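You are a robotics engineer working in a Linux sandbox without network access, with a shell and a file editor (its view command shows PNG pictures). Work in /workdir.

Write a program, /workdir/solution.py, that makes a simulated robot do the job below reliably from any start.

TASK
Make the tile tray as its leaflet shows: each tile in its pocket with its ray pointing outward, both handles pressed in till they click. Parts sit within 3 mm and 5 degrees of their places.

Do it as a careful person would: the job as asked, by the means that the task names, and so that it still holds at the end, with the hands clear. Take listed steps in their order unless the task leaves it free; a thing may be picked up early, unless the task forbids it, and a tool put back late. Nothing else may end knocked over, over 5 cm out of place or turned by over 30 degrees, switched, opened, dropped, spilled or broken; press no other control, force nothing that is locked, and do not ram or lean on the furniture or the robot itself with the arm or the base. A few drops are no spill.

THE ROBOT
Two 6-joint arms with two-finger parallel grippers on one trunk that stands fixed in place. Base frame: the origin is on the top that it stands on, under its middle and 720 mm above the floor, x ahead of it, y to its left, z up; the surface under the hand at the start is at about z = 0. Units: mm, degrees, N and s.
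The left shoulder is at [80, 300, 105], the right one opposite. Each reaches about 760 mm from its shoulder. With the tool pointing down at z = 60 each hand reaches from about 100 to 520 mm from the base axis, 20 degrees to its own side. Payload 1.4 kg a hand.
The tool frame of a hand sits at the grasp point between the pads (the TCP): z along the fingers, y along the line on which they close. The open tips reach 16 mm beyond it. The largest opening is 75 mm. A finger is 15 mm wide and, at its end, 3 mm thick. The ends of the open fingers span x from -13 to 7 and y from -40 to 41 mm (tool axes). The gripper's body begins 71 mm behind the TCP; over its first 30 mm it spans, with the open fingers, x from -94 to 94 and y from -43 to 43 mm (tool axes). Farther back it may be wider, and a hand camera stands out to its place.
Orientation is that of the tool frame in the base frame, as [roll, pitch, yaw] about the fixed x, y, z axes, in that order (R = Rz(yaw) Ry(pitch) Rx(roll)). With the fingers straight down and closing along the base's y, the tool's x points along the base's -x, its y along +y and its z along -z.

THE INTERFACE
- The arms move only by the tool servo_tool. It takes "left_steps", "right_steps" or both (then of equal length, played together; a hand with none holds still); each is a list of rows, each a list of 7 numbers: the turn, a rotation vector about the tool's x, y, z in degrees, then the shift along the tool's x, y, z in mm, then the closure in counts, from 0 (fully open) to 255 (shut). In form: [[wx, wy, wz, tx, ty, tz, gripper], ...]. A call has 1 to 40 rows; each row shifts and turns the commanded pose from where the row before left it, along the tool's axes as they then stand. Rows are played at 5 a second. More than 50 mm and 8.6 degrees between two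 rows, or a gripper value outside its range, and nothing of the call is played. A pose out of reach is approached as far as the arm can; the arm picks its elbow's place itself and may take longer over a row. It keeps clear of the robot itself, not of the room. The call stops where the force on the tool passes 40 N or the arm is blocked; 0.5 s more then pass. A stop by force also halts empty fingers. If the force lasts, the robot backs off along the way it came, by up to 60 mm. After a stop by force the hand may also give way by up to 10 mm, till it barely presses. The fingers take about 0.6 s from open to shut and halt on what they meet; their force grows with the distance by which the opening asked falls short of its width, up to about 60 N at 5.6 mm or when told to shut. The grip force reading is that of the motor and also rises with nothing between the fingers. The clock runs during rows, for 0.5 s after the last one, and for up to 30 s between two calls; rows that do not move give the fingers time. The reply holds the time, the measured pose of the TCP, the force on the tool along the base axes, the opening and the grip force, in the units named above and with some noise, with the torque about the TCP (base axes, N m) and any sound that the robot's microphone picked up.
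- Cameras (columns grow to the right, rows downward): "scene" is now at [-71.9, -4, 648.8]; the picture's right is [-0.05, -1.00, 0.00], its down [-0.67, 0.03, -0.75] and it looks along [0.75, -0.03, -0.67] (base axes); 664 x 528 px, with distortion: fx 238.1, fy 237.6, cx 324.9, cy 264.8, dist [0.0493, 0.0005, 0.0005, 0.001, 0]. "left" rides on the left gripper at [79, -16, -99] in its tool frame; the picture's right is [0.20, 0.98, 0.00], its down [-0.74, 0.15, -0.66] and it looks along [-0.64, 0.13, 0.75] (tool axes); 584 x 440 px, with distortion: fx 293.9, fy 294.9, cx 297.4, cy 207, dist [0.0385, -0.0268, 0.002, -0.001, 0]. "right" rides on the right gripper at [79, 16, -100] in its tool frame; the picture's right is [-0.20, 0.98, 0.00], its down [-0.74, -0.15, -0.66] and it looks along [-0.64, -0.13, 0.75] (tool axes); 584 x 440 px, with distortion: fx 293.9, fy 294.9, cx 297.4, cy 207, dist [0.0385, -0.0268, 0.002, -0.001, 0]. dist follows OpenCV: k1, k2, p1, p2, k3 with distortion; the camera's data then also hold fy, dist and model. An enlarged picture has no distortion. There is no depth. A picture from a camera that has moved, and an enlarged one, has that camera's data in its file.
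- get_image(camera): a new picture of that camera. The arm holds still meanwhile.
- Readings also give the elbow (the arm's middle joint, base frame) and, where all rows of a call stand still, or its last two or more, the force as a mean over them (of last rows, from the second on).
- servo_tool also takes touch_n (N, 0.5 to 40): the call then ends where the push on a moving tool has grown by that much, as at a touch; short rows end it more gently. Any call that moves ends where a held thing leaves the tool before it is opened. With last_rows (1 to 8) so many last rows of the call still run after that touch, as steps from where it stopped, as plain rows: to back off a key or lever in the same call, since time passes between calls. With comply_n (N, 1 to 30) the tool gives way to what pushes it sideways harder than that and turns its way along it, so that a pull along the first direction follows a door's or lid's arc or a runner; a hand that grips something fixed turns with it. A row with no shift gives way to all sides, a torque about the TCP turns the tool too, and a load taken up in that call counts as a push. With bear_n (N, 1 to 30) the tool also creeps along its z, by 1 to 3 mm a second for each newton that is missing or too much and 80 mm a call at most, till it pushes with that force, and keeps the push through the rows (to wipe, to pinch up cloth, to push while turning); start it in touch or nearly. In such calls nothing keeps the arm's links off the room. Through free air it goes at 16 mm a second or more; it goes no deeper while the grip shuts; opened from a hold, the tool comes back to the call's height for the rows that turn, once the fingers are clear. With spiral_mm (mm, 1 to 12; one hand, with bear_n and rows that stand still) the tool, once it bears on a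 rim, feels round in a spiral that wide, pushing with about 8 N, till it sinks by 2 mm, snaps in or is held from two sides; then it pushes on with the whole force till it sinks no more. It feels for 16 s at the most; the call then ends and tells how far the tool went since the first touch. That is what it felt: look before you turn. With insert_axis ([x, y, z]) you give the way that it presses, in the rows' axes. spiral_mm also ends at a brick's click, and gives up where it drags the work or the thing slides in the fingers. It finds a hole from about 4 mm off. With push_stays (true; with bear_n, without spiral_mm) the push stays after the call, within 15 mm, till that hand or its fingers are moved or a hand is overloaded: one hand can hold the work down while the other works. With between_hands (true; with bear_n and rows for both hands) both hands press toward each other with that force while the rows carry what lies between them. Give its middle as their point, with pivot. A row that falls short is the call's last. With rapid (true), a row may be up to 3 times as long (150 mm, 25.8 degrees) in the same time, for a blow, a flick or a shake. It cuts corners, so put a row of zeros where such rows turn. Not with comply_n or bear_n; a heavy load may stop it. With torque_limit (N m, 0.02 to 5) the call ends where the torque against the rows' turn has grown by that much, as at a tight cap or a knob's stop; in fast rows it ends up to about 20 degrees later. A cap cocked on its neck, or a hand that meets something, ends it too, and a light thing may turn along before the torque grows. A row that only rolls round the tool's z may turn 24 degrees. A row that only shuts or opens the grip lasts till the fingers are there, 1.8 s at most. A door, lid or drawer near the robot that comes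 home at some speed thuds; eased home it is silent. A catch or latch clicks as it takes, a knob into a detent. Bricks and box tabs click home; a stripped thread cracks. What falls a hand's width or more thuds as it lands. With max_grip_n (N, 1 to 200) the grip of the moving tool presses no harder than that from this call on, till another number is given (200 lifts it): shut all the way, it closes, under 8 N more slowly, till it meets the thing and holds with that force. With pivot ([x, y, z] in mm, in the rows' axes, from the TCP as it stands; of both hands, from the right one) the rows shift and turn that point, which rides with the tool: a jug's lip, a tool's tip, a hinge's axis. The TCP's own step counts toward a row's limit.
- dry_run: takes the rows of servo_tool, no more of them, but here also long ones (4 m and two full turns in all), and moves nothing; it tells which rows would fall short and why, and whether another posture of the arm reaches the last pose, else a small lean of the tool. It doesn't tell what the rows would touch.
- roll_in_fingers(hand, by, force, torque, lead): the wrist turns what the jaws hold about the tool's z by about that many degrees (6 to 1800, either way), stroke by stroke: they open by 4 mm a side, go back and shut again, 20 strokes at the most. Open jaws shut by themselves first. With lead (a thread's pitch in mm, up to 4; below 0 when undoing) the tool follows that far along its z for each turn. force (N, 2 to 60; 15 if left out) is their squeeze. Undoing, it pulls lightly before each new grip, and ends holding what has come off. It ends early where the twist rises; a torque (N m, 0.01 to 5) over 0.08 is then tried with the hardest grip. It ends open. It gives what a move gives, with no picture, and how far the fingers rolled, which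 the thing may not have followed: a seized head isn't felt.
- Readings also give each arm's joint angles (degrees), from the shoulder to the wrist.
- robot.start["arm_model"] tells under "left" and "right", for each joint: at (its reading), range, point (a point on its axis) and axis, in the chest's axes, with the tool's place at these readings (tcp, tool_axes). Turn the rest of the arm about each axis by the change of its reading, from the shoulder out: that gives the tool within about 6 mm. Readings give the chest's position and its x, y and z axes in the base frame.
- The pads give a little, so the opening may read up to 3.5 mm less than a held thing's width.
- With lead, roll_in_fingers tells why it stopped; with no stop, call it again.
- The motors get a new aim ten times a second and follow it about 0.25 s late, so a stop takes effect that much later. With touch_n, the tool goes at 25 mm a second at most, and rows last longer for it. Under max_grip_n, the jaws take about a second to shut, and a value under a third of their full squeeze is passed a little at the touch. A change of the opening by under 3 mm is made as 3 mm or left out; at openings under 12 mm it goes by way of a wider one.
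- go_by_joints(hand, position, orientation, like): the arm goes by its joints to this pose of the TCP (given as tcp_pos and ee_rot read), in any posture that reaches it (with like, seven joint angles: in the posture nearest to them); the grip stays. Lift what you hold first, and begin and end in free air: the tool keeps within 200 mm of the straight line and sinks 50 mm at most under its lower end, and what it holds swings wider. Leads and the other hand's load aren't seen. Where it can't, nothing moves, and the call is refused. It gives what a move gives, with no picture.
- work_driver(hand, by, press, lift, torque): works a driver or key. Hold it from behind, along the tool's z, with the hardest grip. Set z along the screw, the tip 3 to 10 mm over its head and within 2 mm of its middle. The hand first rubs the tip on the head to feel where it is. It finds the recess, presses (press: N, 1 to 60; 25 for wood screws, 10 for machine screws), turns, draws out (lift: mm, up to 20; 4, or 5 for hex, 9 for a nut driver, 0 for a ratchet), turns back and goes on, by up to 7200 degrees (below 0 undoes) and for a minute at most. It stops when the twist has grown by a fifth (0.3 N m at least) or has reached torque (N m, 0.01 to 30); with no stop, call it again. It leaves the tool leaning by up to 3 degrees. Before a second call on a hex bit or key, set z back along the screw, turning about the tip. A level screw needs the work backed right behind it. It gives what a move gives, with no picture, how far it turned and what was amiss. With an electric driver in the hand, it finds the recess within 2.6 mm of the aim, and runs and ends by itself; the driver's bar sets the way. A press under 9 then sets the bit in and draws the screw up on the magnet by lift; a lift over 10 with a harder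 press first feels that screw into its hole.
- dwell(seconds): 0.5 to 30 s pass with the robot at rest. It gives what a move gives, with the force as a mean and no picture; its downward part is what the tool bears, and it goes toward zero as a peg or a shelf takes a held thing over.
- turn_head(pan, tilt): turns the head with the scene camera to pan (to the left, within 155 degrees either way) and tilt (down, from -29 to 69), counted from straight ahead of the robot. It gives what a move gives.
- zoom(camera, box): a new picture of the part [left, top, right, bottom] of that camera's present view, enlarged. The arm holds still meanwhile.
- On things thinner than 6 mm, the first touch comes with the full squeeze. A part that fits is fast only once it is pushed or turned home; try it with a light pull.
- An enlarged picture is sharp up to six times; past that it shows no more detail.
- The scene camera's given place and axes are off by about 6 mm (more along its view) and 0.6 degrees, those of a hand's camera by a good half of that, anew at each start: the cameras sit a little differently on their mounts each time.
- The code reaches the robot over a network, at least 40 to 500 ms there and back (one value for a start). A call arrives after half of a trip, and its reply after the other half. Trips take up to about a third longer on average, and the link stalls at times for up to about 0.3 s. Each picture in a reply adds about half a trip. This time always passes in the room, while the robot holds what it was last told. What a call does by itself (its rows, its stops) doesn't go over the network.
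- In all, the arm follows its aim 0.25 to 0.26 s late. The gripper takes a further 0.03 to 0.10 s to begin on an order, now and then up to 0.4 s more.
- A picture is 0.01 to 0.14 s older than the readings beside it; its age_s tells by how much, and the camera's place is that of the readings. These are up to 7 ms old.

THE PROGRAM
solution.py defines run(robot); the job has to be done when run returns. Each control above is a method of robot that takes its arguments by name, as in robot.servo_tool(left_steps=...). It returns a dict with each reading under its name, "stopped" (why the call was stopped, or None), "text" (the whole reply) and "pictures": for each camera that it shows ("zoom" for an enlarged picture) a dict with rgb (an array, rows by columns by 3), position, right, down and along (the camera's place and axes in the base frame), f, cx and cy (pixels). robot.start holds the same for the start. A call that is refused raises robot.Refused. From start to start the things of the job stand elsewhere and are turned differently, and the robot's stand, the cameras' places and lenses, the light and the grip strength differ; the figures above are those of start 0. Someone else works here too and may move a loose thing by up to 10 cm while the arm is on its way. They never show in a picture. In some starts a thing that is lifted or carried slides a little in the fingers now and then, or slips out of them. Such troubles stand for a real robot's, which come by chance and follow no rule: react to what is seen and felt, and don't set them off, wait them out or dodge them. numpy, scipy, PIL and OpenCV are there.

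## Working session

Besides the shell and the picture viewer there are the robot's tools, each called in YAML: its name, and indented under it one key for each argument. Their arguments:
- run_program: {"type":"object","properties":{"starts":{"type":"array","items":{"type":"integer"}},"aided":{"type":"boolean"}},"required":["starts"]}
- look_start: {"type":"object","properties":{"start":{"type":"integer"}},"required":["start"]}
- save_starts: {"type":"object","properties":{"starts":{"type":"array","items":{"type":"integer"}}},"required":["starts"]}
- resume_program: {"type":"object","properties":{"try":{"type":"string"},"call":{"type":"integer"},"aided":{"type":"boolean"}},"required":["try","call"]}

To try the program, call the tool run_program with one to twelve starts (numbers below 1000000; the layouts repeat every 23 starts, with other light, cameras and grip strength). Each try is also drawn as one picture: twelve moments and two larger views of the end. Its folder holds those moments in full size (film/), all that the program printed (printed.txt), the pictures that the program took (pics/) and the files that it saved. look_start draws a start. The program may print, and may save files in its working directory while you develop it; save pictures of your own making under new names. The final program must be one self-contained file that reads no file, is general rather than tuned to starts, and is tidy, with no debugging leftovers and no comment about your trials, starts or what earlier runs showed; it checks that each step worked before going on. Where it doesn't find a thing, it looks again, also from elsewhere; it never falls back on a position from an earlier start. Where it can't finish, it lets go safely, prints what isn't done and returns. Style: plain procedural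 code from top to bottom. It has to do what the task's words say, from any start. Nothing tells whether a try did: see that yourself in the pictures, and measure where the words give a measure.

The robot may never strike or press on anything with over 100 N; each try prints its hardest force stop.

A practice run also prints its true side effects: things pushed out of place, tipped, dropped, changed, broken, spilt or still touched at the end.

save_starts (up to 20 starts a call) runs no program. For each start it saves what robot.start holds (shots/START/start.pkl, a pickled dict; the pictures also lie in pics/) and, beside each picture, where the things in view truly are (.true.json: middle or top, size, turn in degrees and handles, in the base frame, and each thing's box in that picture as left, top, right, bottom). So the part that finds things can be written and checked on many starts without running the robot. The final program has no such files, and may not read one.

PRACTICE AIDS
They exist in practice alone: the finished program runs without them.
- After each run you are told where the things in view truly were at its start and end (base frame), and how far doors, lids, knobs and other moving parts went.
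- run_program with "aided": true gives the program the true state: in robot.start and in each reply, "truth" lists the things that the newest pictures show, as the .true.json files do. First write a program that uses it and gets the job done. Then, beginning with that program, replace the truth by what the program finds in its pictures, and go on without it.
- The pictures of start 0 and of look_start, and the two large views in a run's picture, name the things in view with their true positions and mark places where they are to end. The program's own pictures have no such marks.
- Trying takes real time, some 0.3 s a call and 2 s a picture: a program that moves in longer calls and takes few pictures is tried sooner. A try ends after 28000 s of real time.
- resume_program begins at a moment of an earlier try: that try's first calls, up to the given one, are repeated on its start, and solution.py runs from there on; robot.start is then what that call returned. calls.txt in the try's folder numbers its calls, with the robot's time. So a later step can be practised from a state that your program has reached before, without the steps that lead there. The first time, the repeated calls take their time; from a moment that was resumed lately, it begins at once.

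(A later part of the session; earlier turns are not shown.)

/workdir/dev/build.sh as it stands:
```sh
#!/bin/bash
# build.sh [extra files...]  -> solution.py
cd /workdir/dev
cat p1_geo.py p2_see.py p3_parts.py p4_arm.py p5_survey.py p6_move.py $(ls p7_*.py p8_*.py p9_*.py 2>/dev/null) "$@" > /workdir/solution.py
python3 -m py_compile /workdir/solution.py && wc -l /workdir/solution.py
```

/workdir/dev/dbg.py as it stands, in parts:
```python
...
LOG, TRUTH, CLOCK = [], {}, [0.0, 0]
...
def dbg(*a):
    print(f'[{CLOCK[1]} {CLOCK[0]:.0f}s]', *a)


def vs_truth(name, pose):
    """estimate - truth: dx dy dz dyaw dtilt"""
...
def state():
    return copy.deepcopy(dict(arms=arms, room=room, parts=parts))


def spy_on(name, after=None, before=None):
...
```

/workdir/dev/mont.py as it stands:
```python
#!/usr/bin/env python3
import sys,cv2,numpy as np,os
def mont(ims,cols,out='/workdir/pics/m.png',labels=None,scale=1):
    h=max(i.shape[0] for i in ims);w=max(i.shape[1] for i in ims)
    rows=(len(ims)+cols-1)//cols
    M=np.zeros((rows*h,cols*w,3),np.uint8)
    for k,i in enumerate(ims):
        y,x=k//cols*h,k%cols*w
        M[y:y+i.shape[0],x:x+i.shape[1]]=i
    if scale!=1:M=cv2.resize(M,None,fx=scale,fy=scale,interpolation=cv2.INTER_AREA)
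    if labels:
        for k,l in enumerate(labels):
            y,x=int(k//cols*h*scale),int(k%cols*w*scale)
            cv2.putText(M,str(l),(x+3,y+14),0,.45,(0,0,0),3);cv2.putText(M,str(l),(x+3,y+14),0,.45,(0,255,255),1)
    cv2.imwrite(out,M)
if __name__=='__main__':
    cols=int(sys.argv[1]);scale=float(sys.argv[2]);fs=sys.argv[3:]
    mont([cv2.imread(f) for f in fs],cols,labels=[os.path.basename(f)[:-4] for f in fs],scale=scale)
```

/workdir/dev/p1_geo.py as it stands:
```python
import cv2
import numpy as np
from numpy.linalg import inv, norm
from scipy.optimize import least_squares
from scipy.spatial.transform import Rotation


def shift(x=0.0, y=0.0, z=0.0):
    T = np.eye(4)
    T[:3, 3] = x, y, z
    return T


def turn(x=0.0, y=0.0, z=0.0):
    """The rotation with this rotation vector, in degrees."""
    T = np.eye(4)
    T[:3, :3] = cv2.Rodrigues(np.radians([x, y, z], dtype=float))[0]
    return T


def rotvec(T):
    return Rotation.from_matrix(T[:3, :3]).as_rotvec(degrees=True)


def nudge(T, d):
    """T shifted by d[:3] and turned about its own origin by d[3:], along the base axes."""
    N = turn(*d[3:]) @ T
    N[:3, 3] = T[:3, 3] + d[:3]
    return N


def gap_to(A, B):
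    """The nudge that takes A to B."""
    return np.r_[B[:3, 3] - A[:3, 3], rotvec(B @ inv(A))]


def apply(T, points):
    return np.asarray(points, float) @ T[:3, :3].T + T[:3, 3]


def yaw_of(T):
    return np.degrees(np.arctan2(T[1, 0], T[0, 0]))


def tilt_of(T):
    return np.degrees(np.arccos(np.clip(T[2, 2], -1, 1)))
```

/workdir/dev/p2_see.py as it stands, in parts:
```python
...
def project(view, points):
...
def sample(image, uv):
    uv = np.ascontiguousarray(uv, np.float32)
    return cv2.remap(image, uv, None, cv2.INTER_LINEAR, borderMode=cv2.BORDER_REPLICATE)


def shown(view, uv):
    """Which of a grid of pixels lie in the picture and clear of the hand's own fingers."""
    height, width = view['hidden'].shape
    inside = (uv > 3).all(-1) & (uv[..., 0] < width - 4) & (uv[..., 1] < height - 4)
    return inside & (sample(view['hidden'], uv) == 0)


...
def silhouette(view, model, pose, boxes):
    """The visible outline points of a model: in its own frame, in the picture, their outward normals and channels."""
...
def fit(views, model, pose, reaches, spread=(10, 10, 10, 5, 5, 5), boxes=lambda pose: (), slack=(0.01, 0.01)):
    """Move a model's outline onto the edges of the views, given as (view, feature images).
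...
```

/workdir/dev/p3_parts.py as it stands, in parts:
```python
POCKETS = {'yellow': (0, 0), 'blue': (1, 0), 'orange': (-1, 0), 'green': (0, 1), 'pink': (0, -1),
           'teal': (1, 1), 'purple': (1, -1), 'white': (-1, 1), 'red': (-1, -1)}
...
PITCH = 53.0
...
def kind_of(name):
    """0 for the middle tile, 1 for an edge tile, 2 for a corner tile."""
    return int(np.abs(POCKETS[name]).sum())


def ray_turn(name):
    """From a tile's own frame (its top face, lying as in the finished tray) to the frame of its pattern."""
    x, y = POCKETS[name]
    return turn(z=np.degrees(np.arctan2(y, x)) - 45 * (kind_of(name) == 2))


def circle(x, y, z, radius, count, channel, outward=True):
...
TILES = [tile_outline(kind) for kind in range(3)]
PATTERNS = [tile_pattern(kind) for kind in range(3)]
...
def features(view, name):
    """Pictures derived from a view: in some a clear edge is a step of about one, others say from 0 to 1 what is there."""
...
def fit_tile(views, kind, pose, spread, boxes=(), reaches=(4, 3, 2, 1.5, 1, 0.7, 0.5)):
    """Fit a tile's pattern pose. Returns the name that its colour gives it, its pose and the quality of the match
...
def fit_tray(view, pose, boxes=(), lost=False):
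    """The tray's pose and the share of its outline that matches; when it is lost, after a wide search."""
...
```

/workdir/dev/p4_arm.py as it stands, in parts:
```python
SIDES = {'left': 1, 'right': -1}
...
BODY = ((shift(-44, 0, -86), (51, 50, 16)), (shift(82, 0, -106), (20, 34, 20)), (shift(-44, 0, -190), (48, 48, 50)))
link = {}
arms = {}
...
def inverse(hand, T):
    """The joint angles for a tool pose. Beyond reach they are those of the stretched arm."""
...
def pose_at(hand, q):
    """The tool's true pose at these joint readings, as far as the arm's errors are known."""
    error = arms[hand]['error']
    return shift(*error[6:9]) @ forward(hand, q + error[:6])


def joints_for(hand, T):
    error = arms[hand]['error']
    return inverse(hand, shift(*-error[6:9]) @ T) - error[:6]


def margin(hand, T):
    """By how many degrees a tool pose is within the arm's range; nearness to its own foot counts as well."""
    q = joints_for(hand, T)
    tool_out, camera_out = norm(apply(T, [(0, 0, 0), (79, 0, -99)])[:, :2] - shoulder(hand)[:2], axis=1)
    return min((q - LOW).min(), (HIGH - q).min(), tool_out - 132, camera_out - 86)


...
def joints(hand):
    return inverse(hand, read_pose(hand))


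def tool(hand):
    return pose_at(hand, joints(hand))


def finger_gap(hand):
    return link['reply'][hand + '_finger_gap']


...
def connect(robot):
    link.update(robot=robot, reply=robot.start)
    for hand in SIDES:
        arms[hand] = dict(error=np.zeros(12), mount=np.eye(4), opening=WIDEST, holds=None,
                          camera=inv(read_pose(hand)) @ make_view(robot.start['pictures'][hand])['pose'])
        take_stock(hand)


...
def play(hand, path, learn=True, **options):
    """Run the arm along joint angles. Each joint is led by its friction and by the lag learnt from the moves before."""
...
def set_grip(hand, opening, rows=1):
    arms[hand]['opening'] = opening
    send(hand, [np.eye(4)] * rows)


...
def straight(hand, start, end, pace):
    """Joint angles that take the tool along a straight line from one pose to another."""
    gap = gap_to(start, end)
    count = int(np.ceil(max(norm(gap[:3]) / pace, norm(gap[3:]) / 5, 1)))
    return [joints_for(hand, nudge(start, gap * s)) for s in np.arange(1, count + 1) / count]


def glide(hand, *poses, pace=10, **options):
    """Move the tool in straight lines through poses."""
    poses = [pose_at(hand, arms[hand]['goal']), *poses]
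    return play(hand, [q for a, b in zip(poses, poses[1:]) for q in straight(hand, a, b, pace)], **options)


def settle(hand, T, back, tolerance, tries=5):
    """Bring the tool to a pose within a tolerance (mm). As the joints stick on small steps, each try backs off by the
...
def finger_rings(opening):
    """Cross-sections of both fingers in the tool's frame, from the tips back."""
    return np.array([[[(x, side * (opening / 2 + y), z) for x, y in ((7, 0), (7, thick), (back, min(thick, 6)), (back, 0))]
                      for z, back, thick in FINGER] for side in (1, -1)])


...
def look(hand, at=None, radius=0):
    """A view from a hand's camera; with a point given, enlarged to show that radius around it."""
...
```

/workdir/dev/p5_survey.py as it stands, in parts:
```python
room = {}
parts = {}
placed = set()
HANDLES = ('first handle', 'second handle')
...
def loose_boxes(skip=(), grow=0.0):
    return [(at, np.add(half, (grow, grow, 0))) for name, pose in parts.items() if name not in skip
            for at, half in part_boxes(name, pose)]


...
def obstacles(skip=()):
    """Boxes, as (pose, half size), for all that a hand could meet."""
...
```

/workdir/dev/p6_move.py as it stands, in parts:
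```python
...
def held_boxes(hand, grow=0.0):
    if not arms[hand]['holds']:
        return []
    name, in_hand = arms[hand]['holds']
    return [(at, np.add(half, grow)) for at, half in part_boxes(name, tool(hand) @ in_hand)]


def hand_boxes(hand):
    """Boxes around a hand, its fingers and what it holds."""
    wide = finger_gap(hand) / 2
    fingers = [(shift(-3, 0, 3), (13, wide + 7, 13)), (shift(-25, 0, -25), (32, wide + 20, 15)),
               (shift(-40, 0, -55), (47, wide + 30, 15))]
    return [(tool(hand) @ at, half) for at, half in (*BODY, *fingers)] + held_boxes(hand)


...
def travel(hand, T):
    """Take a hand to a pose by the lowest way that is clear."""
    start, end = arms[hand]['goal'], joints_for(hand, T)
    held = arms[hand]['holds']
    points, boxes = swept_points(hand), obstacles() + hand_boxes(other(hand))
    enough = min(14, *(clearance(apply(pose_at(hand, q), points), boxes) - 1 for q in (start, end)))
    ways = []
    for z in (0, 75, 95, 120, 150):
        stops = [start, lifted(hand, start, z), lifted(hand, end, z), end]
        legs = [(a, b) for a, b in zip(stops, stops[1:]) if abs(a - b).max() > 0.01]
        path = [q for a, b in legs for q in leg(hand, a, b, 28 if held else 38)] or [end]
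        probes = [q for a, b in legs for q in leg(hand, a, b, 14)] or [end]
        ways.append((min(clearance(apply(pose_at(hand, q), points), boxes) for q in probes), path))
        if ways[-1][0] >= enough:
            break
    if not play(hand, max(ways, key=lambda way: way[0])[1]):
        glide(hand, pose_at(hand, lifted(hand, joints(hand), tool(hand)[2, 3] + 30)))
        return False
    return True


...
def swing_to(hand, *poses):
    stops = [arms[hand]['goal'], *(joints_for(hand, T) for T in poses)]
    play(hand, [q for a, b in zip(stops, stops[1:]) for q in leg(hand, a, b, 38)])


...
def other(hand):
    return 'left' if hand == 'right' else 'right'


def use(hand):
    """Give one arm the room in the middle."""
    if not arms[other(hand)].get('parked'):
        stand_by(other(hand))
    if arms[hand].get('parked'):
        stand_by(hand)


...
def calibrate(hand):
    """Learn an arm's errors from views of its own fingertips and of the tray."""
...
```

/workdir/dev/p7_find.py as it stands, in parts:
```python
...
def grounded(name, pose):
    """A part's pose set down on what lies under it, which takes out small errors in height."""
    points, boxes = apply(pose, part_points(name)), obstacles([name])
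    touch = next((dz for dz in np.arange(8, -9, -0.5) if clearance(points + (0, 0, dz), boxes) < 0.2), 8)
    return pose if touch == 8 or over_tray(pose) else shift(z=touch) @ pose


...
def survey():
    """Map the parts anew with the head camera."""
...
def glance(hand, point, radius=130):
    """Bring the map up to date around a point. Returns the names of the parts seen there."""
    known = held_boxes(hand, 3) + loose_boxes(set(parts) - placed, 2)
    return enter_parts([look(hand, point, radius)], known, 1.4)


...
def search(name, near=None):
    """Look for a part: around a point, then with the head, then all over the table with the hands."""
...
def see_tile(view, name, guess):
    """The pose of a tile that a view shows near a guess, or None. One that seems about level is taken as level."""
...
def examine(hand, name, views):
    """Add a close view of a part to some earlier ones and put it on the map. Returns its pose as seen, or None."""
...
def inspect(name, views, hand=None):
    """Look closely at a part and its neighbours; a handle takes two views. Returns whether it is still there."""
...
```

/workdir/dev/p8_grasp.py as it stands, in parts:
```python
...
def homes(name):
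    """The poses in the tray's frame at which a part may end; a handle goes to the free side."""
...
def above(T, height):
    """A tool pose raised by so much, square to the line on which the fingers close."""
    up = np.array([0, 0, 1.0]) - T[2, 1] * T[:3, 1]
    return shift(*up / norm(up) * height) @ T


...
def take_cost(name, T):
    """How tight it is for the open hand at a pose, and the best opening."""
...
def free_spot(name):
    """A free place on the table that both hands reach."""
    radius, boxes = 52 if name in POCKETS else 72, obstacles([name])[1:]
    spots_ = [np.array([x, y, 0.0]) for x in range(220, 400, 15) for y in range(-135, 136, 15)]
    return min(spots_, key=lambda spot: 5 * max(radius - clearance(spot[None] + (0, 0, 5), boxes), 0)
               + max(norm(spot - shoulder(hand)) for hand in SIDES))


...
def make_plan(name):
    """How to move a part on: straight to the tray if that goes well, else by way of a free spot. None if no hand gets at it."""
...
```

```bash
cd /workdir; python3 - <<'E'
p='/workdir/dev/p6_move.py'
s=open(p).read()
s=s.replace('''def hand_boxes(hand):
    """Boxes around a hand, its fingers and what it holds."""
    wide = finger_gap(hand) / 2
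    fingers = [(shift(-3, 0, 3), (13, wide + 7, 13)), (shift(-25, 0, -25), (32, wide + 20, 15)),
               (shift(-40, 0, -55), (47, wide + 30, 15))]
    return [(tool(hand) @ at, half) for at, half in (*BODY, *fingers)] + held_boxes(hand)
''','''def hand_boxes(hand, T):
    """Boxes around a hand at a pose and around its fingers."""
    rings = finger_rings(finger_gap(hand))
    slices = [rings[side, i:i + 2].reshape(-1, 3) for side in (0, 1) for i in range(4)]
    fingers = [(shift(*(points.max(0) + points.min(0)) / 2), np.ptp(points, axis=0) / 2 + 1) for points in slices]
    return [(T @ at, half) for at, half in (*BODY, *fingers)]


def in_the_way(hand):
    """Boxes for all that a hand must keep clear of, the other hand included."""
    return obstacles() + hand_boxes(other(hand), tool(other(hand))) + held_boxes(other(hand))
''')
s=s.replace("obstacles() + hand_boxes(other(hand))","in_the_way(hand)")
open(p,'w').write(s)
E
cat > dev/p9_work.py <<'E'


def holding(hand):
    """Whether the fingers stand as wide as the part that they should hold."""
    low, high = (42, 50) if arms[hand]['holds'][0] in POCKETS else (4, 14.5)
    return low < finger_gap(hand) < high


def grip(hand, name, pose, grasp):
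    """Shut the fingers on a part at a pose; the pads square it up to the grasp. Returns whether they hold it."""
    off = gap_to(inv(grasp), inv(tool(hand)) @ pose)
    arms[hand]['holds'] = name, nudge(inv(grasp), off * (1, 0, 1, 0, 1, 0))
    set_grip(hand, 0)
    return holding(hand)


def let_go(hand, opening):
    """Open the fingers and draw them away upwards."""
    name, in_hand = arms[hand]['holds']
    parts[name], arms[hand]['holds'] = tool(hand) @ in_hand, None
    set_grip(hand, opening)
    glide(hand, above(tool(hand), 12), pace=4, learn=False)
    glide(hand, above(tool(hand), 30))


def pick(name, plan, views):
    """Take a part up as planned, after a last look at it. Returns whether the hand holds it."""
    hand, planned = plan['hand'], plan['start'] @ plan['grasp']
    use(hand)
    parts[name], arms[hand]['opening'] = plan['start'], plan['opening']
    if not (travel(hand, above(planned, 45)) and glide(hand, above(planned, 24))):
        return False
    seen = examine(hand, name, views)
    if seen is None:
        return False
    T = seen @ plan['grasp']
    if (abs(gap_to(planned, T)) > 14).any() or margin(hand, T) < 1 or take_cost(name, parts[name] @ plan['grasp'])[0] > plan['cost'] + 6:
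        return False
    plan['goal'] = shift(z=seen[2, 3] - parts[name][2, 3]) @ plan['goal']
    settle(hand, above(T, 12), (0, 0, 10), 1.2)
    if not glide(hand, T, pace=4, learn=False) or tool(hand)[2, 3] > T[2, 3] + 3.5:
        failures.append(T)
        glide(hand, above(T, 45), learn=False)
        return False
    if not grip(hand, name, seen, plan['grasp']):
        failures.append(T)
        let_go(hand, plan['opening'])
        return False
    del parts[name]
    return glide(hand, above(T, 45)) and holding(hand)


def set_aside(hand, goal):
    """Put the held part down at a pose, or beside it if that place is no longer free."""
    name, in_hand = arms[hand]['holds']
    if travel(hand, above(goal @ inv(in_hand), 45)):
        spot = free_spot(name)
        glance(hand, spot)
        goal = shift(*free_spot(name) - spot) @ goal
    T = goal @ inv(in_hand)
    if holding(hand) and travel(hand, above(T, 14)) and glide(hand, shift(z=-1) @ T, pace=4, learn=False):
        let_go(hand, 62 if name in POCKETS else 28)
        parts[name] = grounded(name, parts[name])


def see_tray(hand, point, radius):
    """A view around a point and the tray's pose in it, which is None if it does not show."""
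    view = look(hand, point, radius)
    boxes = loose_boxes(grow=2.5) + held_boxes('left', 2.5) + hand_boxes(other(hand), tool(other(hand)))
    seen, share = fit_tray(view, room['tray'], boxes)
    if share < 0.6:
        seen, share = fit_tray(view, room['tray'], boxes, lost=True)
    return view, seen if share > 0.5 else None


def measure_tile():
    """Find out how the tile sits in the left hand. Returns the tray's pose as that hand sees it, or None."""
    name, in_hand = arms['left']['holds']
    view = look('left', apply(tool('left'), in_hand[:3, 3]), 45)
    view['pose'] = inv(tool('left')) @ view['pose']
    found = fit_tile([view], kind_of(name), in_hand @ ray_turn(name), (4, 1, 4, 0.7, 6, 1))
    if found and found[0] == name:
        arms['left']['holds'] = name, found[1]
        return see_tray('left', room['tray'][:3, 3], 150)[1]


def line_up(home, measure, height):
    """Bring the part in the left hand exactly above its home, by so much. Returns the tool's pose for the home, or None."""
    if not travel('left', shift(z=height + 14) @ room['tray'] @ home @ inv(arms['left']['holds'][1])):
        return None
    for tolerance in (0, 0.5, 0.6, 0.7, 0.9, 1.2):
        tray = measure() if holding('left') else None
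        if tray is None:
            return None
        T = tray @ home @ inv(arms['left']['holds'][1])
        off = gap_to(shift(z=height) @ tray @ home, tool('left') @ arms['left']['holds'][1])
        if norm(off[:2]) < tolerance and norm(off[3:]) < 1.5 * tolerance and abs(off[2]) < 2:
            return T
        if margin('left', T) < 1 or not settle('left', shift(z=height) @ T, (0, 0, 10), 0.55):
            return None


def lay_tile(name):
    """Lay the tile that the left hand holds into its pocket."""
    home = homes(name)[0]
    T = line_up(shift(*-0.012 * home[:2, 3]) @ home, measure_tile, 8)
    if T is not None and glide('left', shift(z=0.5) @ T, pace=3, learn=False):
        let_go('left', 50.5)


def tile_in_place(name):
    """Whether the left hand, from where it is, sees a tile lying in its pocket."""
    home = homes(name)[0]
    view, tray = see_tray('left', (room['tray'] @ home)[:3, 3], 110)
    seen = None if tray is None else see_tile(look('left', (tray @ home)[:3, 3], 45), name, tray @ home)
    if seen is None:
        return False
    off = gap_to(tray @ home, seen)
    parts[name] = room['tray'] @ inv(tray) @ seen
    return norm(off[:2]) < 2.4 and abs(off[2]) < 1.5 and norm(off[3:5]) < 3 and abs(off[5]) < 3.5


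def fit_part(name):
    """Get one part into its place, starting over as often as something goes amiss. Returns whether it is there."""
    failures.clear()
    for _ in range(8):
        views = []
        if name not in parts or not inspect(name, views):
            search(name, parts[name][:3, 3] if name in parts else None)
            continue
        plan = make_plan(name)
        if plan is None:
            continue
        hand = plan['hand']
        if pick(name, plan, views):
            if plan['purpose'] == 'set aside':
                set_aside(hand, plan['goal'])
            else:
                lay_tile(name)
                if not arms[hand]['holds'] and tile_in_place(name):
                    placed.add(name)
                    return True
        if arms[hand]['holds']:
            raise RuntimeError('still holding')
    return False


def run(robot):
    connect(robot)
    survey()
    for hand in SIDES:
        calibrate(hand)
    for name in sorted(POCKETS, key=kind_of):
        if not fit_part(name):
            print('not done:', name)
E
cat > dev/dbg2.py <<'E'


def short(T):
    return f'{T[:3, 3]} yaw {yaw_of(T):.0f} tilt {tilt_of(T):.0f}'


OFFSET = np.zeros(5)


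def rel(name, pose):
    v = vs_truth(name, pose)
    if v is None:
        return None
    v[:2] -= room['tray'][:2, 3] - TRUTH['tray frame']['centre'][:2]
    return v


def truth_home(name):
    t = TRUTH.get(name + ' tile')
    return np.subtract(t['centre'], np.r_[np.add(TRUTH['tray frame']['centre'][:2], np.multiply(POCKETS[name], PITCH)), 24.4]), (t['yaw'] + 270) % 360 - 180, t['tilt']


spy_on('survey', lambda r: dbg('survey', len(parts), 'missing', [n for n in (*POCKETS, *HANDLES) if n not in parts]))
spy_on('calibrate', lambda r, hand: dbg('cal', hand, arms[hand]['error'], arms[hand]['seat'][:3, 3]))
spy_on('search', before=lambda name, near=None: dbg('SEARCH', name, near))
spy_on('examine', lambda r, hand, name, views: dbg('  examine', hand, name, None if r is None else rel(name, r)))
spy_on('make_plan', lambda p, name: dbg('plan', name, short(parts[name]), p and (p['hand'], p['purpose'], round(float(p['cost']), 1), p['opening'], p['grasp'][:3, 3], round(180 - tilt_of(p['start'] @ p['grasp'])))))
spy_on('pick', lambda r, name, plan, views: r or dbg('PICK FAILED', name, finger_gap(plan['hand'])))
spy_on('grip', lambda r, hand, name, pose, grasp: dbg('  grip', r, finger_gap(hand), gap_to(inv(grasp), inv(tool(hand)) @ pose)))
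spy_on('line_up', lambda r, home, *a: dbg('  line_up', r is not None))
spy_on('let_go', before=lambda hand, opening: dbg('  let go; lag', gap_to(pose_at(hand, arms[hand]['goal']), tool(hand))))
spy_on('tile_in_place', lambda r, name: dbg('IN PLACE' if r else 'NOT IN PLACE', name, gap_to(room['tray'] @ homes(name)[0], parts[name]), 'truth', truth_home(name)))
_held = {}
spy_on('measure_tile', lambda r: dbg('  measure', None if r is None else gap_to(room['tray'], r), 'slid', gap_to(_held['h'], arms['left']['holds'][1]),
                                     'off', None if r is None else gap_to(r @ homes(arms['left']['holds'][0])[0], tool('left') @ arms['left']['holds'][1]), 'true', truth_home(arms['left']['holds'][0])[0]),
       lambda: _held.update(h=arms['left']['holds'][1]))
E
dev/build.sh dbg.py dbg2.py
```

```text
1517 /workdir/solution.py
```

run_program:
  starts: [0,3]
  aided: true

```text
start 0: the program ran to its end; ended at 234 s after 135 calls; force stops 0; side effects: mosaic orange is still touched; picture: runs/013_start0/film.png
truly, at the start (base frame, mm): teal tile middle [320.0, 428.0, 15.0], turned -151.0 degrees; blue tile middle [395.0, 450.0, 15.0], turned 15.0 degrees; purple tile middle [323.0, -307.0, 15.0], turned -133.0 degrees; green tile middle [295.0, -401.0, 15.0], turned 147.0 degrees; yellow tile middle [502.0, 333.0, 15.0], turned -9.0 degrees; pink tile middle [258.0, -225.0, 15.0], turned 65.0 degrees; white tile middle [499.0, 455.0, 15.0], turned -101.0 degrees; orange tile middle [464.0, -260.0, 15.0], turned 5.0 degrees; red tile middle [403.0, 365.0, 15.0], turned -117.0 degrees; tray handle middle [450.0, 109.0, 23.0], turned 178.0 degrees; tray handle middle [395.0, -163.0, 21.0], turned 96.0 degrees; tile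 work board middle [355.0, 245.0, 11.0], turned -90.0 degrees; tile parts board middle [375.0, -340.0, 5.0], turned -90.0 degrees; tray frame middle [310.0, 147.0, 17.0], turned -90.0 degrees; tile tray leaflet middle [644.0, -14.0, 133.0], turned -91.0 degrees
truly, at the end (base frame, mm): teal tile middle [320.0, 428.0, 15.0], turned -151.0 degrees; blue tile middle [363.0, 145.0, 24.0], turned -90.0 degrees; purple tile middle [323.0, -307.0, 15.0], turned -133.0 degrees; green tile middle [295.0, -401.0, 15.0], turned 147.0 degrees; yellow tile middle [309.0, 147.0, 24.0], turned -90.0 degrees; pink tile middle [258.0, -225.0, 15.0], turned 65.0 degrees; white tile middle [499.0, 455.0, 15.0], turned -101.0 degrees; orange tile middle [260.0, 147.0, 48.0], turned -90.0 degrees; red tile middle [403.0, 365.0, 15.0], turned -118.0 degrees; tray handle middle [450.0, 109.0, 23.0], turned 178.0 degrees; tray handle middle [395.0, -163.0, 21.0], turned 96.0 degrees; tray frame middle [310.0, 146.0, 17.0], turned -90.0 degrees; tile parts board middle [375.0, -340.0, 5.0], turned -90.0 degrees; tile work board middle [355.0, 245.0, 11.0], turned -90.0 degrees; tile tray leaflet middle [644.0, -14.0, 133.0], turned -91.0 degrees
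]   line_up True
[66 124s]   let go; lag [-0.7  0.3  2.1  0.1  0.1 -0.2]
[71 129s] IN PLACE yellow [-1.1  0.9  1.  -0.6  0.6 -0.2] truth (array([ 0. ,  1. , -0.4]), 0.0, 0)
[74 133s]   examine left blue [-2.4  1.4  0.2 -0.5  0.1]
[74 133s] plan blue [390.6 447.4  20.2] yaw 105 tilt 0 ('left', 'fit', 0.0, 70, array([1.5, 0. , 9.5]), 0)
[77 139s]   examine left blue [-3.3 -1.3  0.7 -0.2  0.1]
[81 147s]   grip True 46.8 [ 0.2  0.1  0.6 -0.2 -0.  -0.2]
[85 153s]   measure [-2.5 -1.4 -0.4 -0.  -0.1 -0.2] slid [ 2.4 -0.2  0.1  0.  -1.9  0.3] off [ 4.6 -0.9 25.6 -0.3 -2.6  0.6] true [ 5.  -1.  25.6]
[91 162s]   measure [-3.4 -1.2  0.  -0.  -0.1 -0.2] slid [-0.2 -0.  -0.1 -0.1  0.1 -0. ] off [ 0.7  0.1  7.4  0.2 -0.  -0.1] true [1.  0.  7.6]
[98 172s]   measure [-3.4 -1.2 -0.1 -0.  -0.2 -0.2] slid [ 0.  -0.   0.  -0.1 -0.  -0.1] off [-0.3  0.2  8.7 -0.  -0.2  0.2] true [0.  0.  8.6]
[98 172s]   line_up True
[99 174s]   let go; lag [-0.1 -0.6  1.5 -0.2 -0.1  0.1]
[104 178s] IN PLACE blue [-0.5 -0.9  0.5  0.1 -0.5 -0. ] truth (array([ 0. , -1. , -0.4]), 0.0, 0)
[108 184s]   examine right orange [-5.4  0.2 -0.5  0.3  0.3]
[108 184s] plan orange [ 456.6 -263.8   20. ] yaw 95 tilt 0 ('right', 'set aside', 6.0, 70, array([1.5, 0. , 9.5]), 0)
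[111 191s]   examine right orange [-4.4 -0.1  0.1  0.1  0.2]
[114 197s]   grip True 47.2 [ 0.4 -0.6 -0.9  0.2  0.3 -0.3]
[119 207s]   let go; lag [-0.2  0.8  1.1  0.3 -0.1 -0.1]
[125 214s]   examine right orange [-3.  -2.6  0.7  0.2  0.1]
[125 214s] plan orange [218.  -45.6  10.2] yaw 0 tilt 0 ('left', 'fit', 0.0, 70, array([1.5, 0. , 9.5]), 0)
[129 224s]   examine left orange [-3.2 -2.3  2.7  0.   0.2]
[132 229s]   grip True 47.2 [ 0.4  0.7  0.7  0.1 -0.1 -0.1]
[135 234s]   measure None slid [ 0.  0.  0.  0. -0.  0.] off None true [ 3.   1.  23.6]
[135 234s]   line_up False
Traceback (most recent call last):
  File "solution.py", line 1475, in run
    _run(Spy(robot))
    ~~~~^^^^^^^^^^^^
  File "solution.py", line 1382, in run
    if not fit_part(name):
           ~~~~~~~~^^^^^^
  File "solution.py", line 1372, in fit_part
    raise RuntimeError('still holding')
RuntimeError: still holding
Traceback (most recent call last):
  File "solution.py", line 1475, in run
    _run(Spy(robot))
    ~~~~^^^^^^^^^^^^
  File "solution.py", line 1382, in run
    if not fit_part(name):
           ~~~~~~~~^^^^^^
  File "solution.py", line 1372, in fit_part
    raise RuntimeError('still holding')
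RuntimeError: still holding

[135 234s] end; cpu 15

start 3: the program ran to its end; ended at 203 s after 113 calls; force stops 0; side effects: none; picture: runs/013_start3/film.png
truly, at the start (base frame, mm): teal tile middle [211.0, 509.0, 15.0], turned 170.0 degrees; blue tile middle [357.0, 497.0, 15.0], turned -17.0 degrees; purple tile middle [279.0, -393.0, 15.0], turned 166.0 degrees; green tile middle [334.0, -303.0, 15.0], turned 21.0 degrees; yellow tile middle [451.0, 446.0, 15.0], turned 149.0 degrees; pink tile middle [431.0, -336.0, 15.0], turned -67.0 degrees; white tile middle [331.0, 408.0, 15.0], turned 163.0 degrees; orange tile middle [400.0, -212.0, 15.0], turned 13.0 degrees; red tile middle [226.0, 377.0, 15.0], turned 12.0 degrees; tray handle middle [353.0, 44.0, 6.0], turned 91.0 degrees; tray handle middle [422.0, 185.0, 16.0], turned -82.0 degrees; tile parts board middle [321.0, -327.0, 5.0], turned -94.0 degrees; tile work board middle [305.0, 295.0, 11.0], turned -90.0 degrees; tray frame middle [260.0, 197.0, 17.0], turned -90.0 degrees; tile tray leaflet middle [597.0, 62.0, 133.0], turned -90.0 degrees
truly, at the end (base frame, mm): teal tile middle [211.0, 509.0, 15.0], turned 170.0 degrees; blue tile middle [313.0, 196.0, 24.0], turned -90.0 degrees; green tile middle [334.0, -303.0, 15.0], turned 21.0 degrees; yellow tile middle [258.0, 196.0, 24.0], turned 90.0 degrees; pink tile middle [431.0, -336.0, 15.0], turned -67.0 degrees; white tile middle [399.0, 390.0, 15.0], turned 161.0 degrees; orange tile middle [370.0, -165.0, 11.0], turned -13.0 degrees; red tile middle [226.0, 377.0, 15.0], turned 12.0 degrees; tray handle middle [353.0, 44.0, 6.0], turned 91.0 degrees; tray handle middle [422.0, 185.0, 16.0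], turned -79.0 degrees; tile work board middle [305.0, 295.0, 11.0], turned -90.0 degrees; tray frame middle [259.0, 196.0, 17.0], turned -90.0 degrees; tile parts board middle [321.0, -327.0, 5.0], turned -94.0 degrees; tile tray leaflet middle [597.0, 62.0, 133.0], turned -90.0 degrees
-0.5 -0.2] off [-1.6  2.1 21.6  0.1 -0.5  0.4] true [-2.   2.  21.6]
[60 118s]   measure [-0.4 -0.6  0.1  0.1 -0.1 -0.2] slid [ 0.3  0.1 -0.1 -0.1  0.1  0.1] off [-0.  -0.2  7.6  0.   0.3 -0.2] true [0.  0.  7.6]
[60 118s]   line_up True
[61 121s]   let go; lag [-0.1 -0.   1.9  0.1  0.1 -0.4]
[66 125s] IN PLACE yellow [-0.4  0.4 -0.2  0.2  0.7 -0.4] truth (array([-1. ,  0. , -0.4]), -180.0, 0)
[69 129s]   examine left blue [ 1.2 -0.2  1.9 -0.1  0.1]
[69 129s] plan blue [366.2 494.8  19.9] yaw 73 tilt 0 ('left', 'fit', 0.0, 70, array([1.5, 0. , 9.5]), 0)
[72 135s]   examine left blue [1.9 0.3 1.7 0.1 0.1]
[75 141s] PICK FAILED blue 70.0
[78 144s]   examine left blue [ 1.9 -1.2  1.8 -0.4  0.1]
[78 144s] plan blue [366.9 493.8  19.8] yaw 73 tilt 0 ('left', 'fit', 2.0, 70, array([-0. , -1.5,  9.5]), 0)
[81 150s]   examine left blue [ 2.6 -0.8  1.4 -0.4  0.1]
[84 156s]   grip True 47.0 [ 0.5 -0.1  0.3 -0.1  0.2 -0.1]
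[88 161s]   measure [-0.7 -1.   0.1 -0.1 -0.2 -0.2] slid [-1.  -0.7 -1.1 -0.1  0.6 -0.3] off [-0.3 -0.2 23.3  0.2  0.2  0.7] true [ 0.   0.  23.6]
[94 170s]   measure [-0.3 -0.9  0.2  0.  -0.2 -0.2] slid [-0.2 -0.  -0.1 -0.1  0.   0. ] off [-1.  -0.3  8.7 -0.2 -0.2  0.1] true [-1.   0.   8.6]
[94 170s]   line_up True
[95 172s]   let go; lag [ 0.6 -0.6  1.5 -0.2 -0.2  0. ]
[100 177s] IN PLACE blue [ 1.  -0.7 -0.7  0.1  0.  -0. ] truth (array([ 1. ,  0. , -0.4]), 0.0, 0)
[104 184s]   examine right orange [-11.4  -3.   -2.5  -0.5   0.2]
[104 184s] plan orange [ 397.6 -217.    20. ] yaw 102 tilt 0 ('right', 'set aside', 6.0, 70, array([1.5, 0. , 9.5]), 0)
[107 192s]   examine right orange [-9.7 -4.  -2.2 -0.8  0.2]
[110 198s]   grip True 47.0 [-0.1  0.4  1.  -0.2  0.2 -0.2]
[112 202s] STOPPED stopped in row 6 (right hand): the held thing left the tool; the commanded pose is now the measured one
Traceback (most recent call last):
  File "solution.py", line 1475, in run
    _run(Spy(robot))
    ~~~~^^^^^^^^^^^^
  File "solution.py", line 1382, in run
    if not fit_part(name):
           ~~~~~~~~^^^^^^
  File "solution.py", line 1372, in fit_part
    raise RuntimeError('still holding')
RuntimeError: still holding
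Traceback (most recent call last):
  File "solution.py", line 1475, in run
    _run(Spy(robot))
    ~~~~^^^^^^^^^^^^
  File "solution.py", line 1382, in run
    if not fit_part(name):
           ~~~~~~~~^^^^^^
  File "solution.py", line 1372, in fit_part
    raise RuntimeError('still holding')
RuntimeError: still holding

[113 203s] end; cpu 13
```

```bash
cd /workdir; cat > dev/lg.py <<'E'
import time,pickle,sys,glob,json,copy
for f in sorted(glob.glob('/workdir/dev/p[0-9]_*.py')): exec(open(f).read())
from mont import mont
np.set_printoptions(precision=2,suppress=True,linewidth=200)
def load(run): return pickle.load(open(f'/workdir/runs/{run}/log.pkl','rb'))
def unview(e):
    v=dict(e['view']);v['rgb']=cv2.imdecode(v.pop('jpg'),1)[:,:,::-1].astype(np.float32);v['hidden']=cv2.imdecode(v.pop('hid'),0);return v
def restore(L,e):
    st=copy.deepcopy(e['state'])
    for k,d in (('arms',arms),('room',room),('parts',parts),('placed',placed)):
        d.clear();d.update(st.get(k,{}))
    link['reply']=[x for x in L if 'reply' in x and x['n']<=e['n'] and 'left_tcp_pos' in x['reply']][-1]['reply']
def at(L,n):
    e=[x for x in L if 'view' in x and x['n']<=n][-1];restore(L,e);return unview(e)
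def img(v): return np.clip(v['rgb'],0,255).astype(np.uint8)[:,:,::-1].copy()
def draw(v,model,pose,boxes=(),im=None,col=(0,255,0)):
    if im is None: im=img(v)
    p,uv,n,ch=silhouette(v,model,pose,boxes)
    for a in uv: cv2.circle(im,tuple((a*16).astype(int)),14,col,-1,cv2.LINE_AA,4)
    return im
def calls(L,a,b):
    for x in L:
        if 'reply' in x and a<=x['n']<=b:
            r=x['reply'];k=x['kw'];h='left' if 'left_steps' in k or k.get('camera')=='left' else 'right'
            print(x['n'],x['call'],h,len(k.get(h+'_steps',[])),r.get('time'),r.get(h+'_tcp_pos'),r.get(h+'_ee_rot'),r.get(h+'_wrist_force'),r.get(h+'_finger_gap'),r.get('stopped'),{a:b for a,b in k.items() if 'steps' not in a and a not in('camera','box')})
E
sed -i 's/dict(arms=arms, room=room, parts=parts)/dict(arms=arms, room=room, parts=parts, placed=placed)/' dev/dbg.py
cd dev; python3 - <<'E'
exec(open('lg.py').read())
L=load('013_start3');calls(L,70,84)
L=load('013_start0')
v=at(L,135)
name,ih=arms['left']['holds']
a=draw(v,TILES[1],tool('left')@ih@ray_turn(name))
v['pose']=inv(tool('left'))@v['pose']
pose,share=fit([(v,[features(v,'tint'),features(v,'yellow')])],TILES[1],ih@ray_turn(name),(4,3,2,1.5,1,.7,.5),(4,1,4,.7,6,1),lambda _:(),(0.03,.3))
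print(share,gap_to(ih@ray_turn(name),pose))
b=draw(v,TILES[1],pose)
mont([a,b,img(at(L,92)),img(at(L,103))],2)
E
```

```text
70 servo_tool left 9 133.7 [359.5, 488.3, 71.9] [176.2, -3.9, -107.2] [1.3, 1.5, 0.1] 70.0 None {}
71 servo_tool left 4 135.2 [358.4, 487.7, 51.9] [176.4, -3.5, -107.0] [0.6, 0.3, -0.6] 70.0 None {}
72 zoom left 0 None None None None None None {}
73 servo_tool left 6 137.7 [357.8, 487.2, 41.7] [176.3, -3.1, -106.7] [0.4, 0.5, 0.2] 70.0 None {}
74 servo_tool left 4 139.3 [359.6, 488.5, 33.8] [176.4, -3.0, -106.8] [-0.8, 0.2, 0.2] 70.0 None {}
75 servo_tool left 6 141.2 [358.7, 487.0, 73.1] [176.0, -3.5, -106.9] [-0.1, 0.6, -0.9] 70.0 None {}
76 servo_tool left 9 143.8 [357.1, 488.3, 82.3] [178.8, -4.8, -147.2] [-2.1, -0.3, -0.5] 70.0 None {}
77 zoom left 0 None None None None None None {}
78 zoom left 0 None None None None None None {}
79 servo_tool left 10 148.2 [359.1, 488.1, 71.4] [-177.1, -4.7, 162.2] [0.6, 0.0, 0.1] 70.0 None {}
80 servo_tool left 4 149.8 [359.3, 488.3, 55.1] [-177.4, -4.1, 162.1] [1.2, -0.4, 0.8] 70.0 None {}
81 zoom left 0 None None None None None None {}
82 servo_tool left 6 152.3 [359.7, 487.0, 43.7] [-177.4, -4.0, 162.4] [1.3, 0.5, 0.4] 70.0 None {}
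83 servo_tool left 4 153.8 [360.6, 487.8, 31.7] [-177.5, -3.9, 162.4] [0.2, 0.4, 0.4] 70.0 None {}
84 servo_tool left 1 155.5 [359.7, 487.8, 30.8] [-177.3, -4.0, 162.3] [-0.5, -0.2, 1.8] 47.0 None {}
0.7983870967741935 [ 0.78  0.3  -0.75  0.3   0.91 -0.25]
```

View /workdir/pics/m.png

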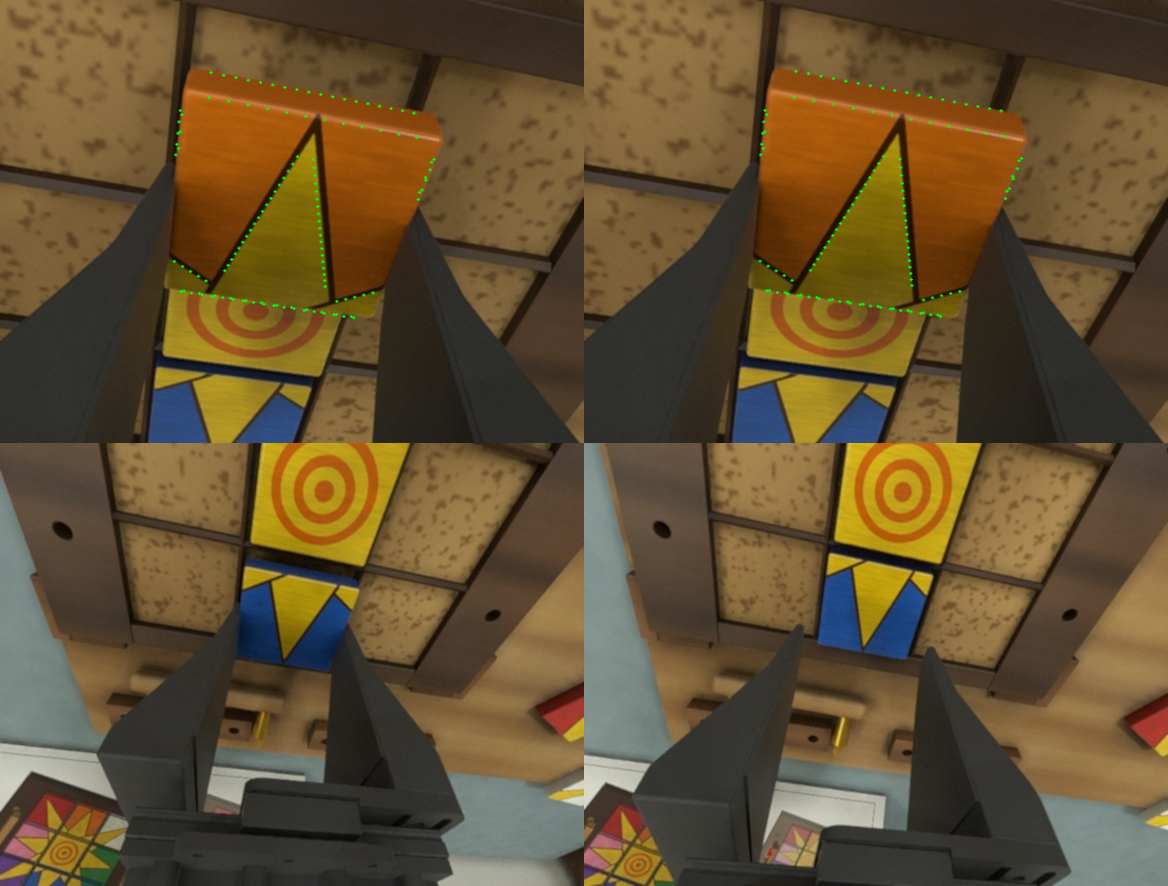

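```bash
cd /workdir/dev; python3 - <<'E'
exec(open('lg.py').read())
L=load('013_start0')
v=at(L,135)
name,ih=arms['left']['holds']
pose=tool('left')@ih@ray_turn(name);kind=1;view=v
y, x = np.nonzero(abs(cv2.blur(PATTERNS[kind], (3, 3))) > 0.95)
points = apply(pose, np.c_[x - 32, y - 32, 0 * x])
uv = project(view, points)[None]
seen = shown(view, uv)[0]
rgb, ray = sample(view['rgb'], uv)[0][seen], PATTERNS[kind][y, x][seen] > 0
yellowness = (rgb[:, :2].min(1) - rgb[:, 2]) / (rgb.max(1) + 4)
print(np.corrcoef(yellowness, ray)[0, 1],np.median(rgb[~ray], 0),np.median(rgb[ray], 0),np.median(rgb[~ray], 0) / (np.median(rgb[ray, 0]) + 1))
L=load('013_start3')
at(L,72)
# commanded joints vs measured
aim=None
cur={h:None for h in SIDES}
for x in L:
    if 'view' in x and x['n'] in (72,81): cur['left']=x['state']['arms']['left']['aim'];print('bias',x['state']['arms']['left']['bias'],x['state']['arms']['left']['lead'])
    if x.get('call')=='servo_tool' and cur['left'] is not None and x['n']<85:
        for r in x['kw']['left_steps']:
            cur['left']=cur['left']@shift(*r[3:6])@turn(*r[:3])
            if x['n'] in (73,74,82,83): print('    ',inverse('left',cur['left']))
        link['reply']=x['reply']
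        print(x['n'],joints('left'),inverse('left',cur['left'])-joints('left'))
E
```

```text
0.973618860559387 [142.    73.1    7.98] [106.57  88.17   8.01] [1.32 0.68 0.07]
bias [-0.08 -0.61  0.28  0.12  0.08  0.14] [ 0.2   0.38  0.33 -0.22 -0.26  0.23]
     [36.14 31.35 81.48 71.65  1.36 37.42]
     [36.74 30.39 81.48 71.65  0.24 38.02]
     [36.1  31.39 82.81 70.82  1.   37.32]
     [35.89 31.6  83.4  70.09  1.21 37.11]
     [35.74 31.75 83.82 69.57  1.36 36.96]
     [35.74 31.75 83.82 69.57  1.36 36.96]
73 [35.99 31.67 83.76 69.28  1.07 37.25] [-0.25  0.08  0.06  0.29  0.29 -0.29]
     [35.77 32.14 84.08 69.02  1.33 36.82]
     [35.77 32.33 84.71 68.2   1.33 36.82]
     [35.77 32.54 85.32 67.38  1.33 36.82]
     [35.77 32.54 85.32 67.38  1.33 36.82]
74 [35.99 32.43 84.38 67.76  1.06 37.16] [-0.22  0.11  0.95 -0.38  0.27 -0.34]
75 [35.87 31.27 77.28 76.65  1.07 37.16] [-0.1  -1.07 -0.52  0.65  0.26 -0.33]
76 [31.94 32.97 72.74 79.11  1.13  0.86] [-0.29  0.21 -0.3   0.35  0.1  -0.54]
79 [ 26.61  30.65  78.85  75.89   1.21 -44.23] [-0.21 -1.17  0.46 -0.03 -0.08 -0.33]
80 [ 26.69  30.56  82.56  71.62   1.02 -44.46] [-0.24 -0.11  0.73 -0.27 -0.06 -0.03]
bias [-0.03 -0.53  0.31  0.02 -0.3   0.1 ] [-0.2   0.38  0.33 -0.22  0.26 -0.23]
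     [ 26.42  30.67  82.78  71.06   1.02 -44.23]
     [ 27.42  29.72  82.78  71.06  -0.1  -43.17]
     [ 26.78  30.72  84.11  70.23   0.66 -43.87]
     [ 26.57  30.93  84.69  69.5    0.87 -44.08]
     [ 26.42  31.08  85.11  68.97   1.02 -44.23]
     [ 26.42  31.08  85.11  68.97   1.02 -44.23]
82 [ 26.56  30.96  84.55  69.17   0.92 -44.03] [-0.14  0.12  0.56 -0.19  0.1  -0.2 ]
     [ 26.48  31.46  85.69  68.15   1.12 -44.28]
     [ 26.48  31.66  86.31  67.33   1.12 -44.28]
     [ 26.49  31.87  86.91  66.52   1.12 -44.28]
     [ 26.49  31.87  86.91  66.52   1.12 -44.28]
83 [ 26.61  31.7   86.17  66.67   0.92 -44.08] [-0.12  0.17  0.75 -0.15  0.2  -0.2 ]
84 [ 26.68  31.76  86.32  66.67   0.86 -44.25] [-0.2   0.11  0.6  -0.15  0.26 -0.03]
```

```bash
cd /workdir; cat > dev/x2.py <<'E'


def run(robot):
    connect(robot)
    rng = np.random.default_rng(1)
    profiles = {'A': (10, 0.6, (1, .6, .25, 0), 3), 'B': (10, 0.6, (1, .75, .55, .4, .27, .15, .06, 0), 3),
                'C': (14, 1.2, (1, .7, .5, .38, .28, .2, .13, .06, 0), 1.3), 'D': (14, 1.2, (1, .65, .3, 0), 4), 'E': (12, 1.0, (1, .8, .6, .4, .2, 0), 2.4)}
    res = {k: [] for k in profiles}
    hand = 'left'
    for i in range(9):
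        T = shift(rng.uniform(220, 380), rng.uniform(80, 380), 75) @ turn(z=rng.choice([0, 0, 90, -90])) @ turn(y=180)
        if margin(hand, T) < 8:
            continue
        swing_to(hand, shift(z=20) @ T)
        for k, (back, least, prof, pace) in profiles.items():
            q = joints_for(hand, T)
            behind = shift(z=back) @ T
            run_up = joints_for(hand, behind) - q
            run_up = np.where(abs(run_up) < least, least * np.where(abs(run_up) < 0.15, (1, -1, 1, 1, -1, 1), np.sign(run_up)), run_up)
            offs = []
            for _ in range(3):
                play(hand, straight(hand, pose_at(hand, arms[hand]['goal']), behind, 12) + [q + run_up * s for s in prof])
                offs.append(gap_to(T, tool(hand))[:3])
            arms[hand]['bias'] -= 0.7 * (arms[hand]['goal'] - joints(hand))
            before = tool(hand)
            glide(hand, shift(z=-5) @ T, pace=pace, learn=False)
            res[k].append(np.r_[offs[1], offs[2], gap_to(shift(z=-5) @ before, tool(hand))[:3]])
    np.set_printoptions(precision=2)
    for k in res:
        print(k, len(res[k]), np.sqrt(np.mean(np.square(res[k]), 0)), np.abs(res[k]).max(0)[6:])
E
dev/build.sh x2.py
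```

```text
1413 /workdir/solution.py
```

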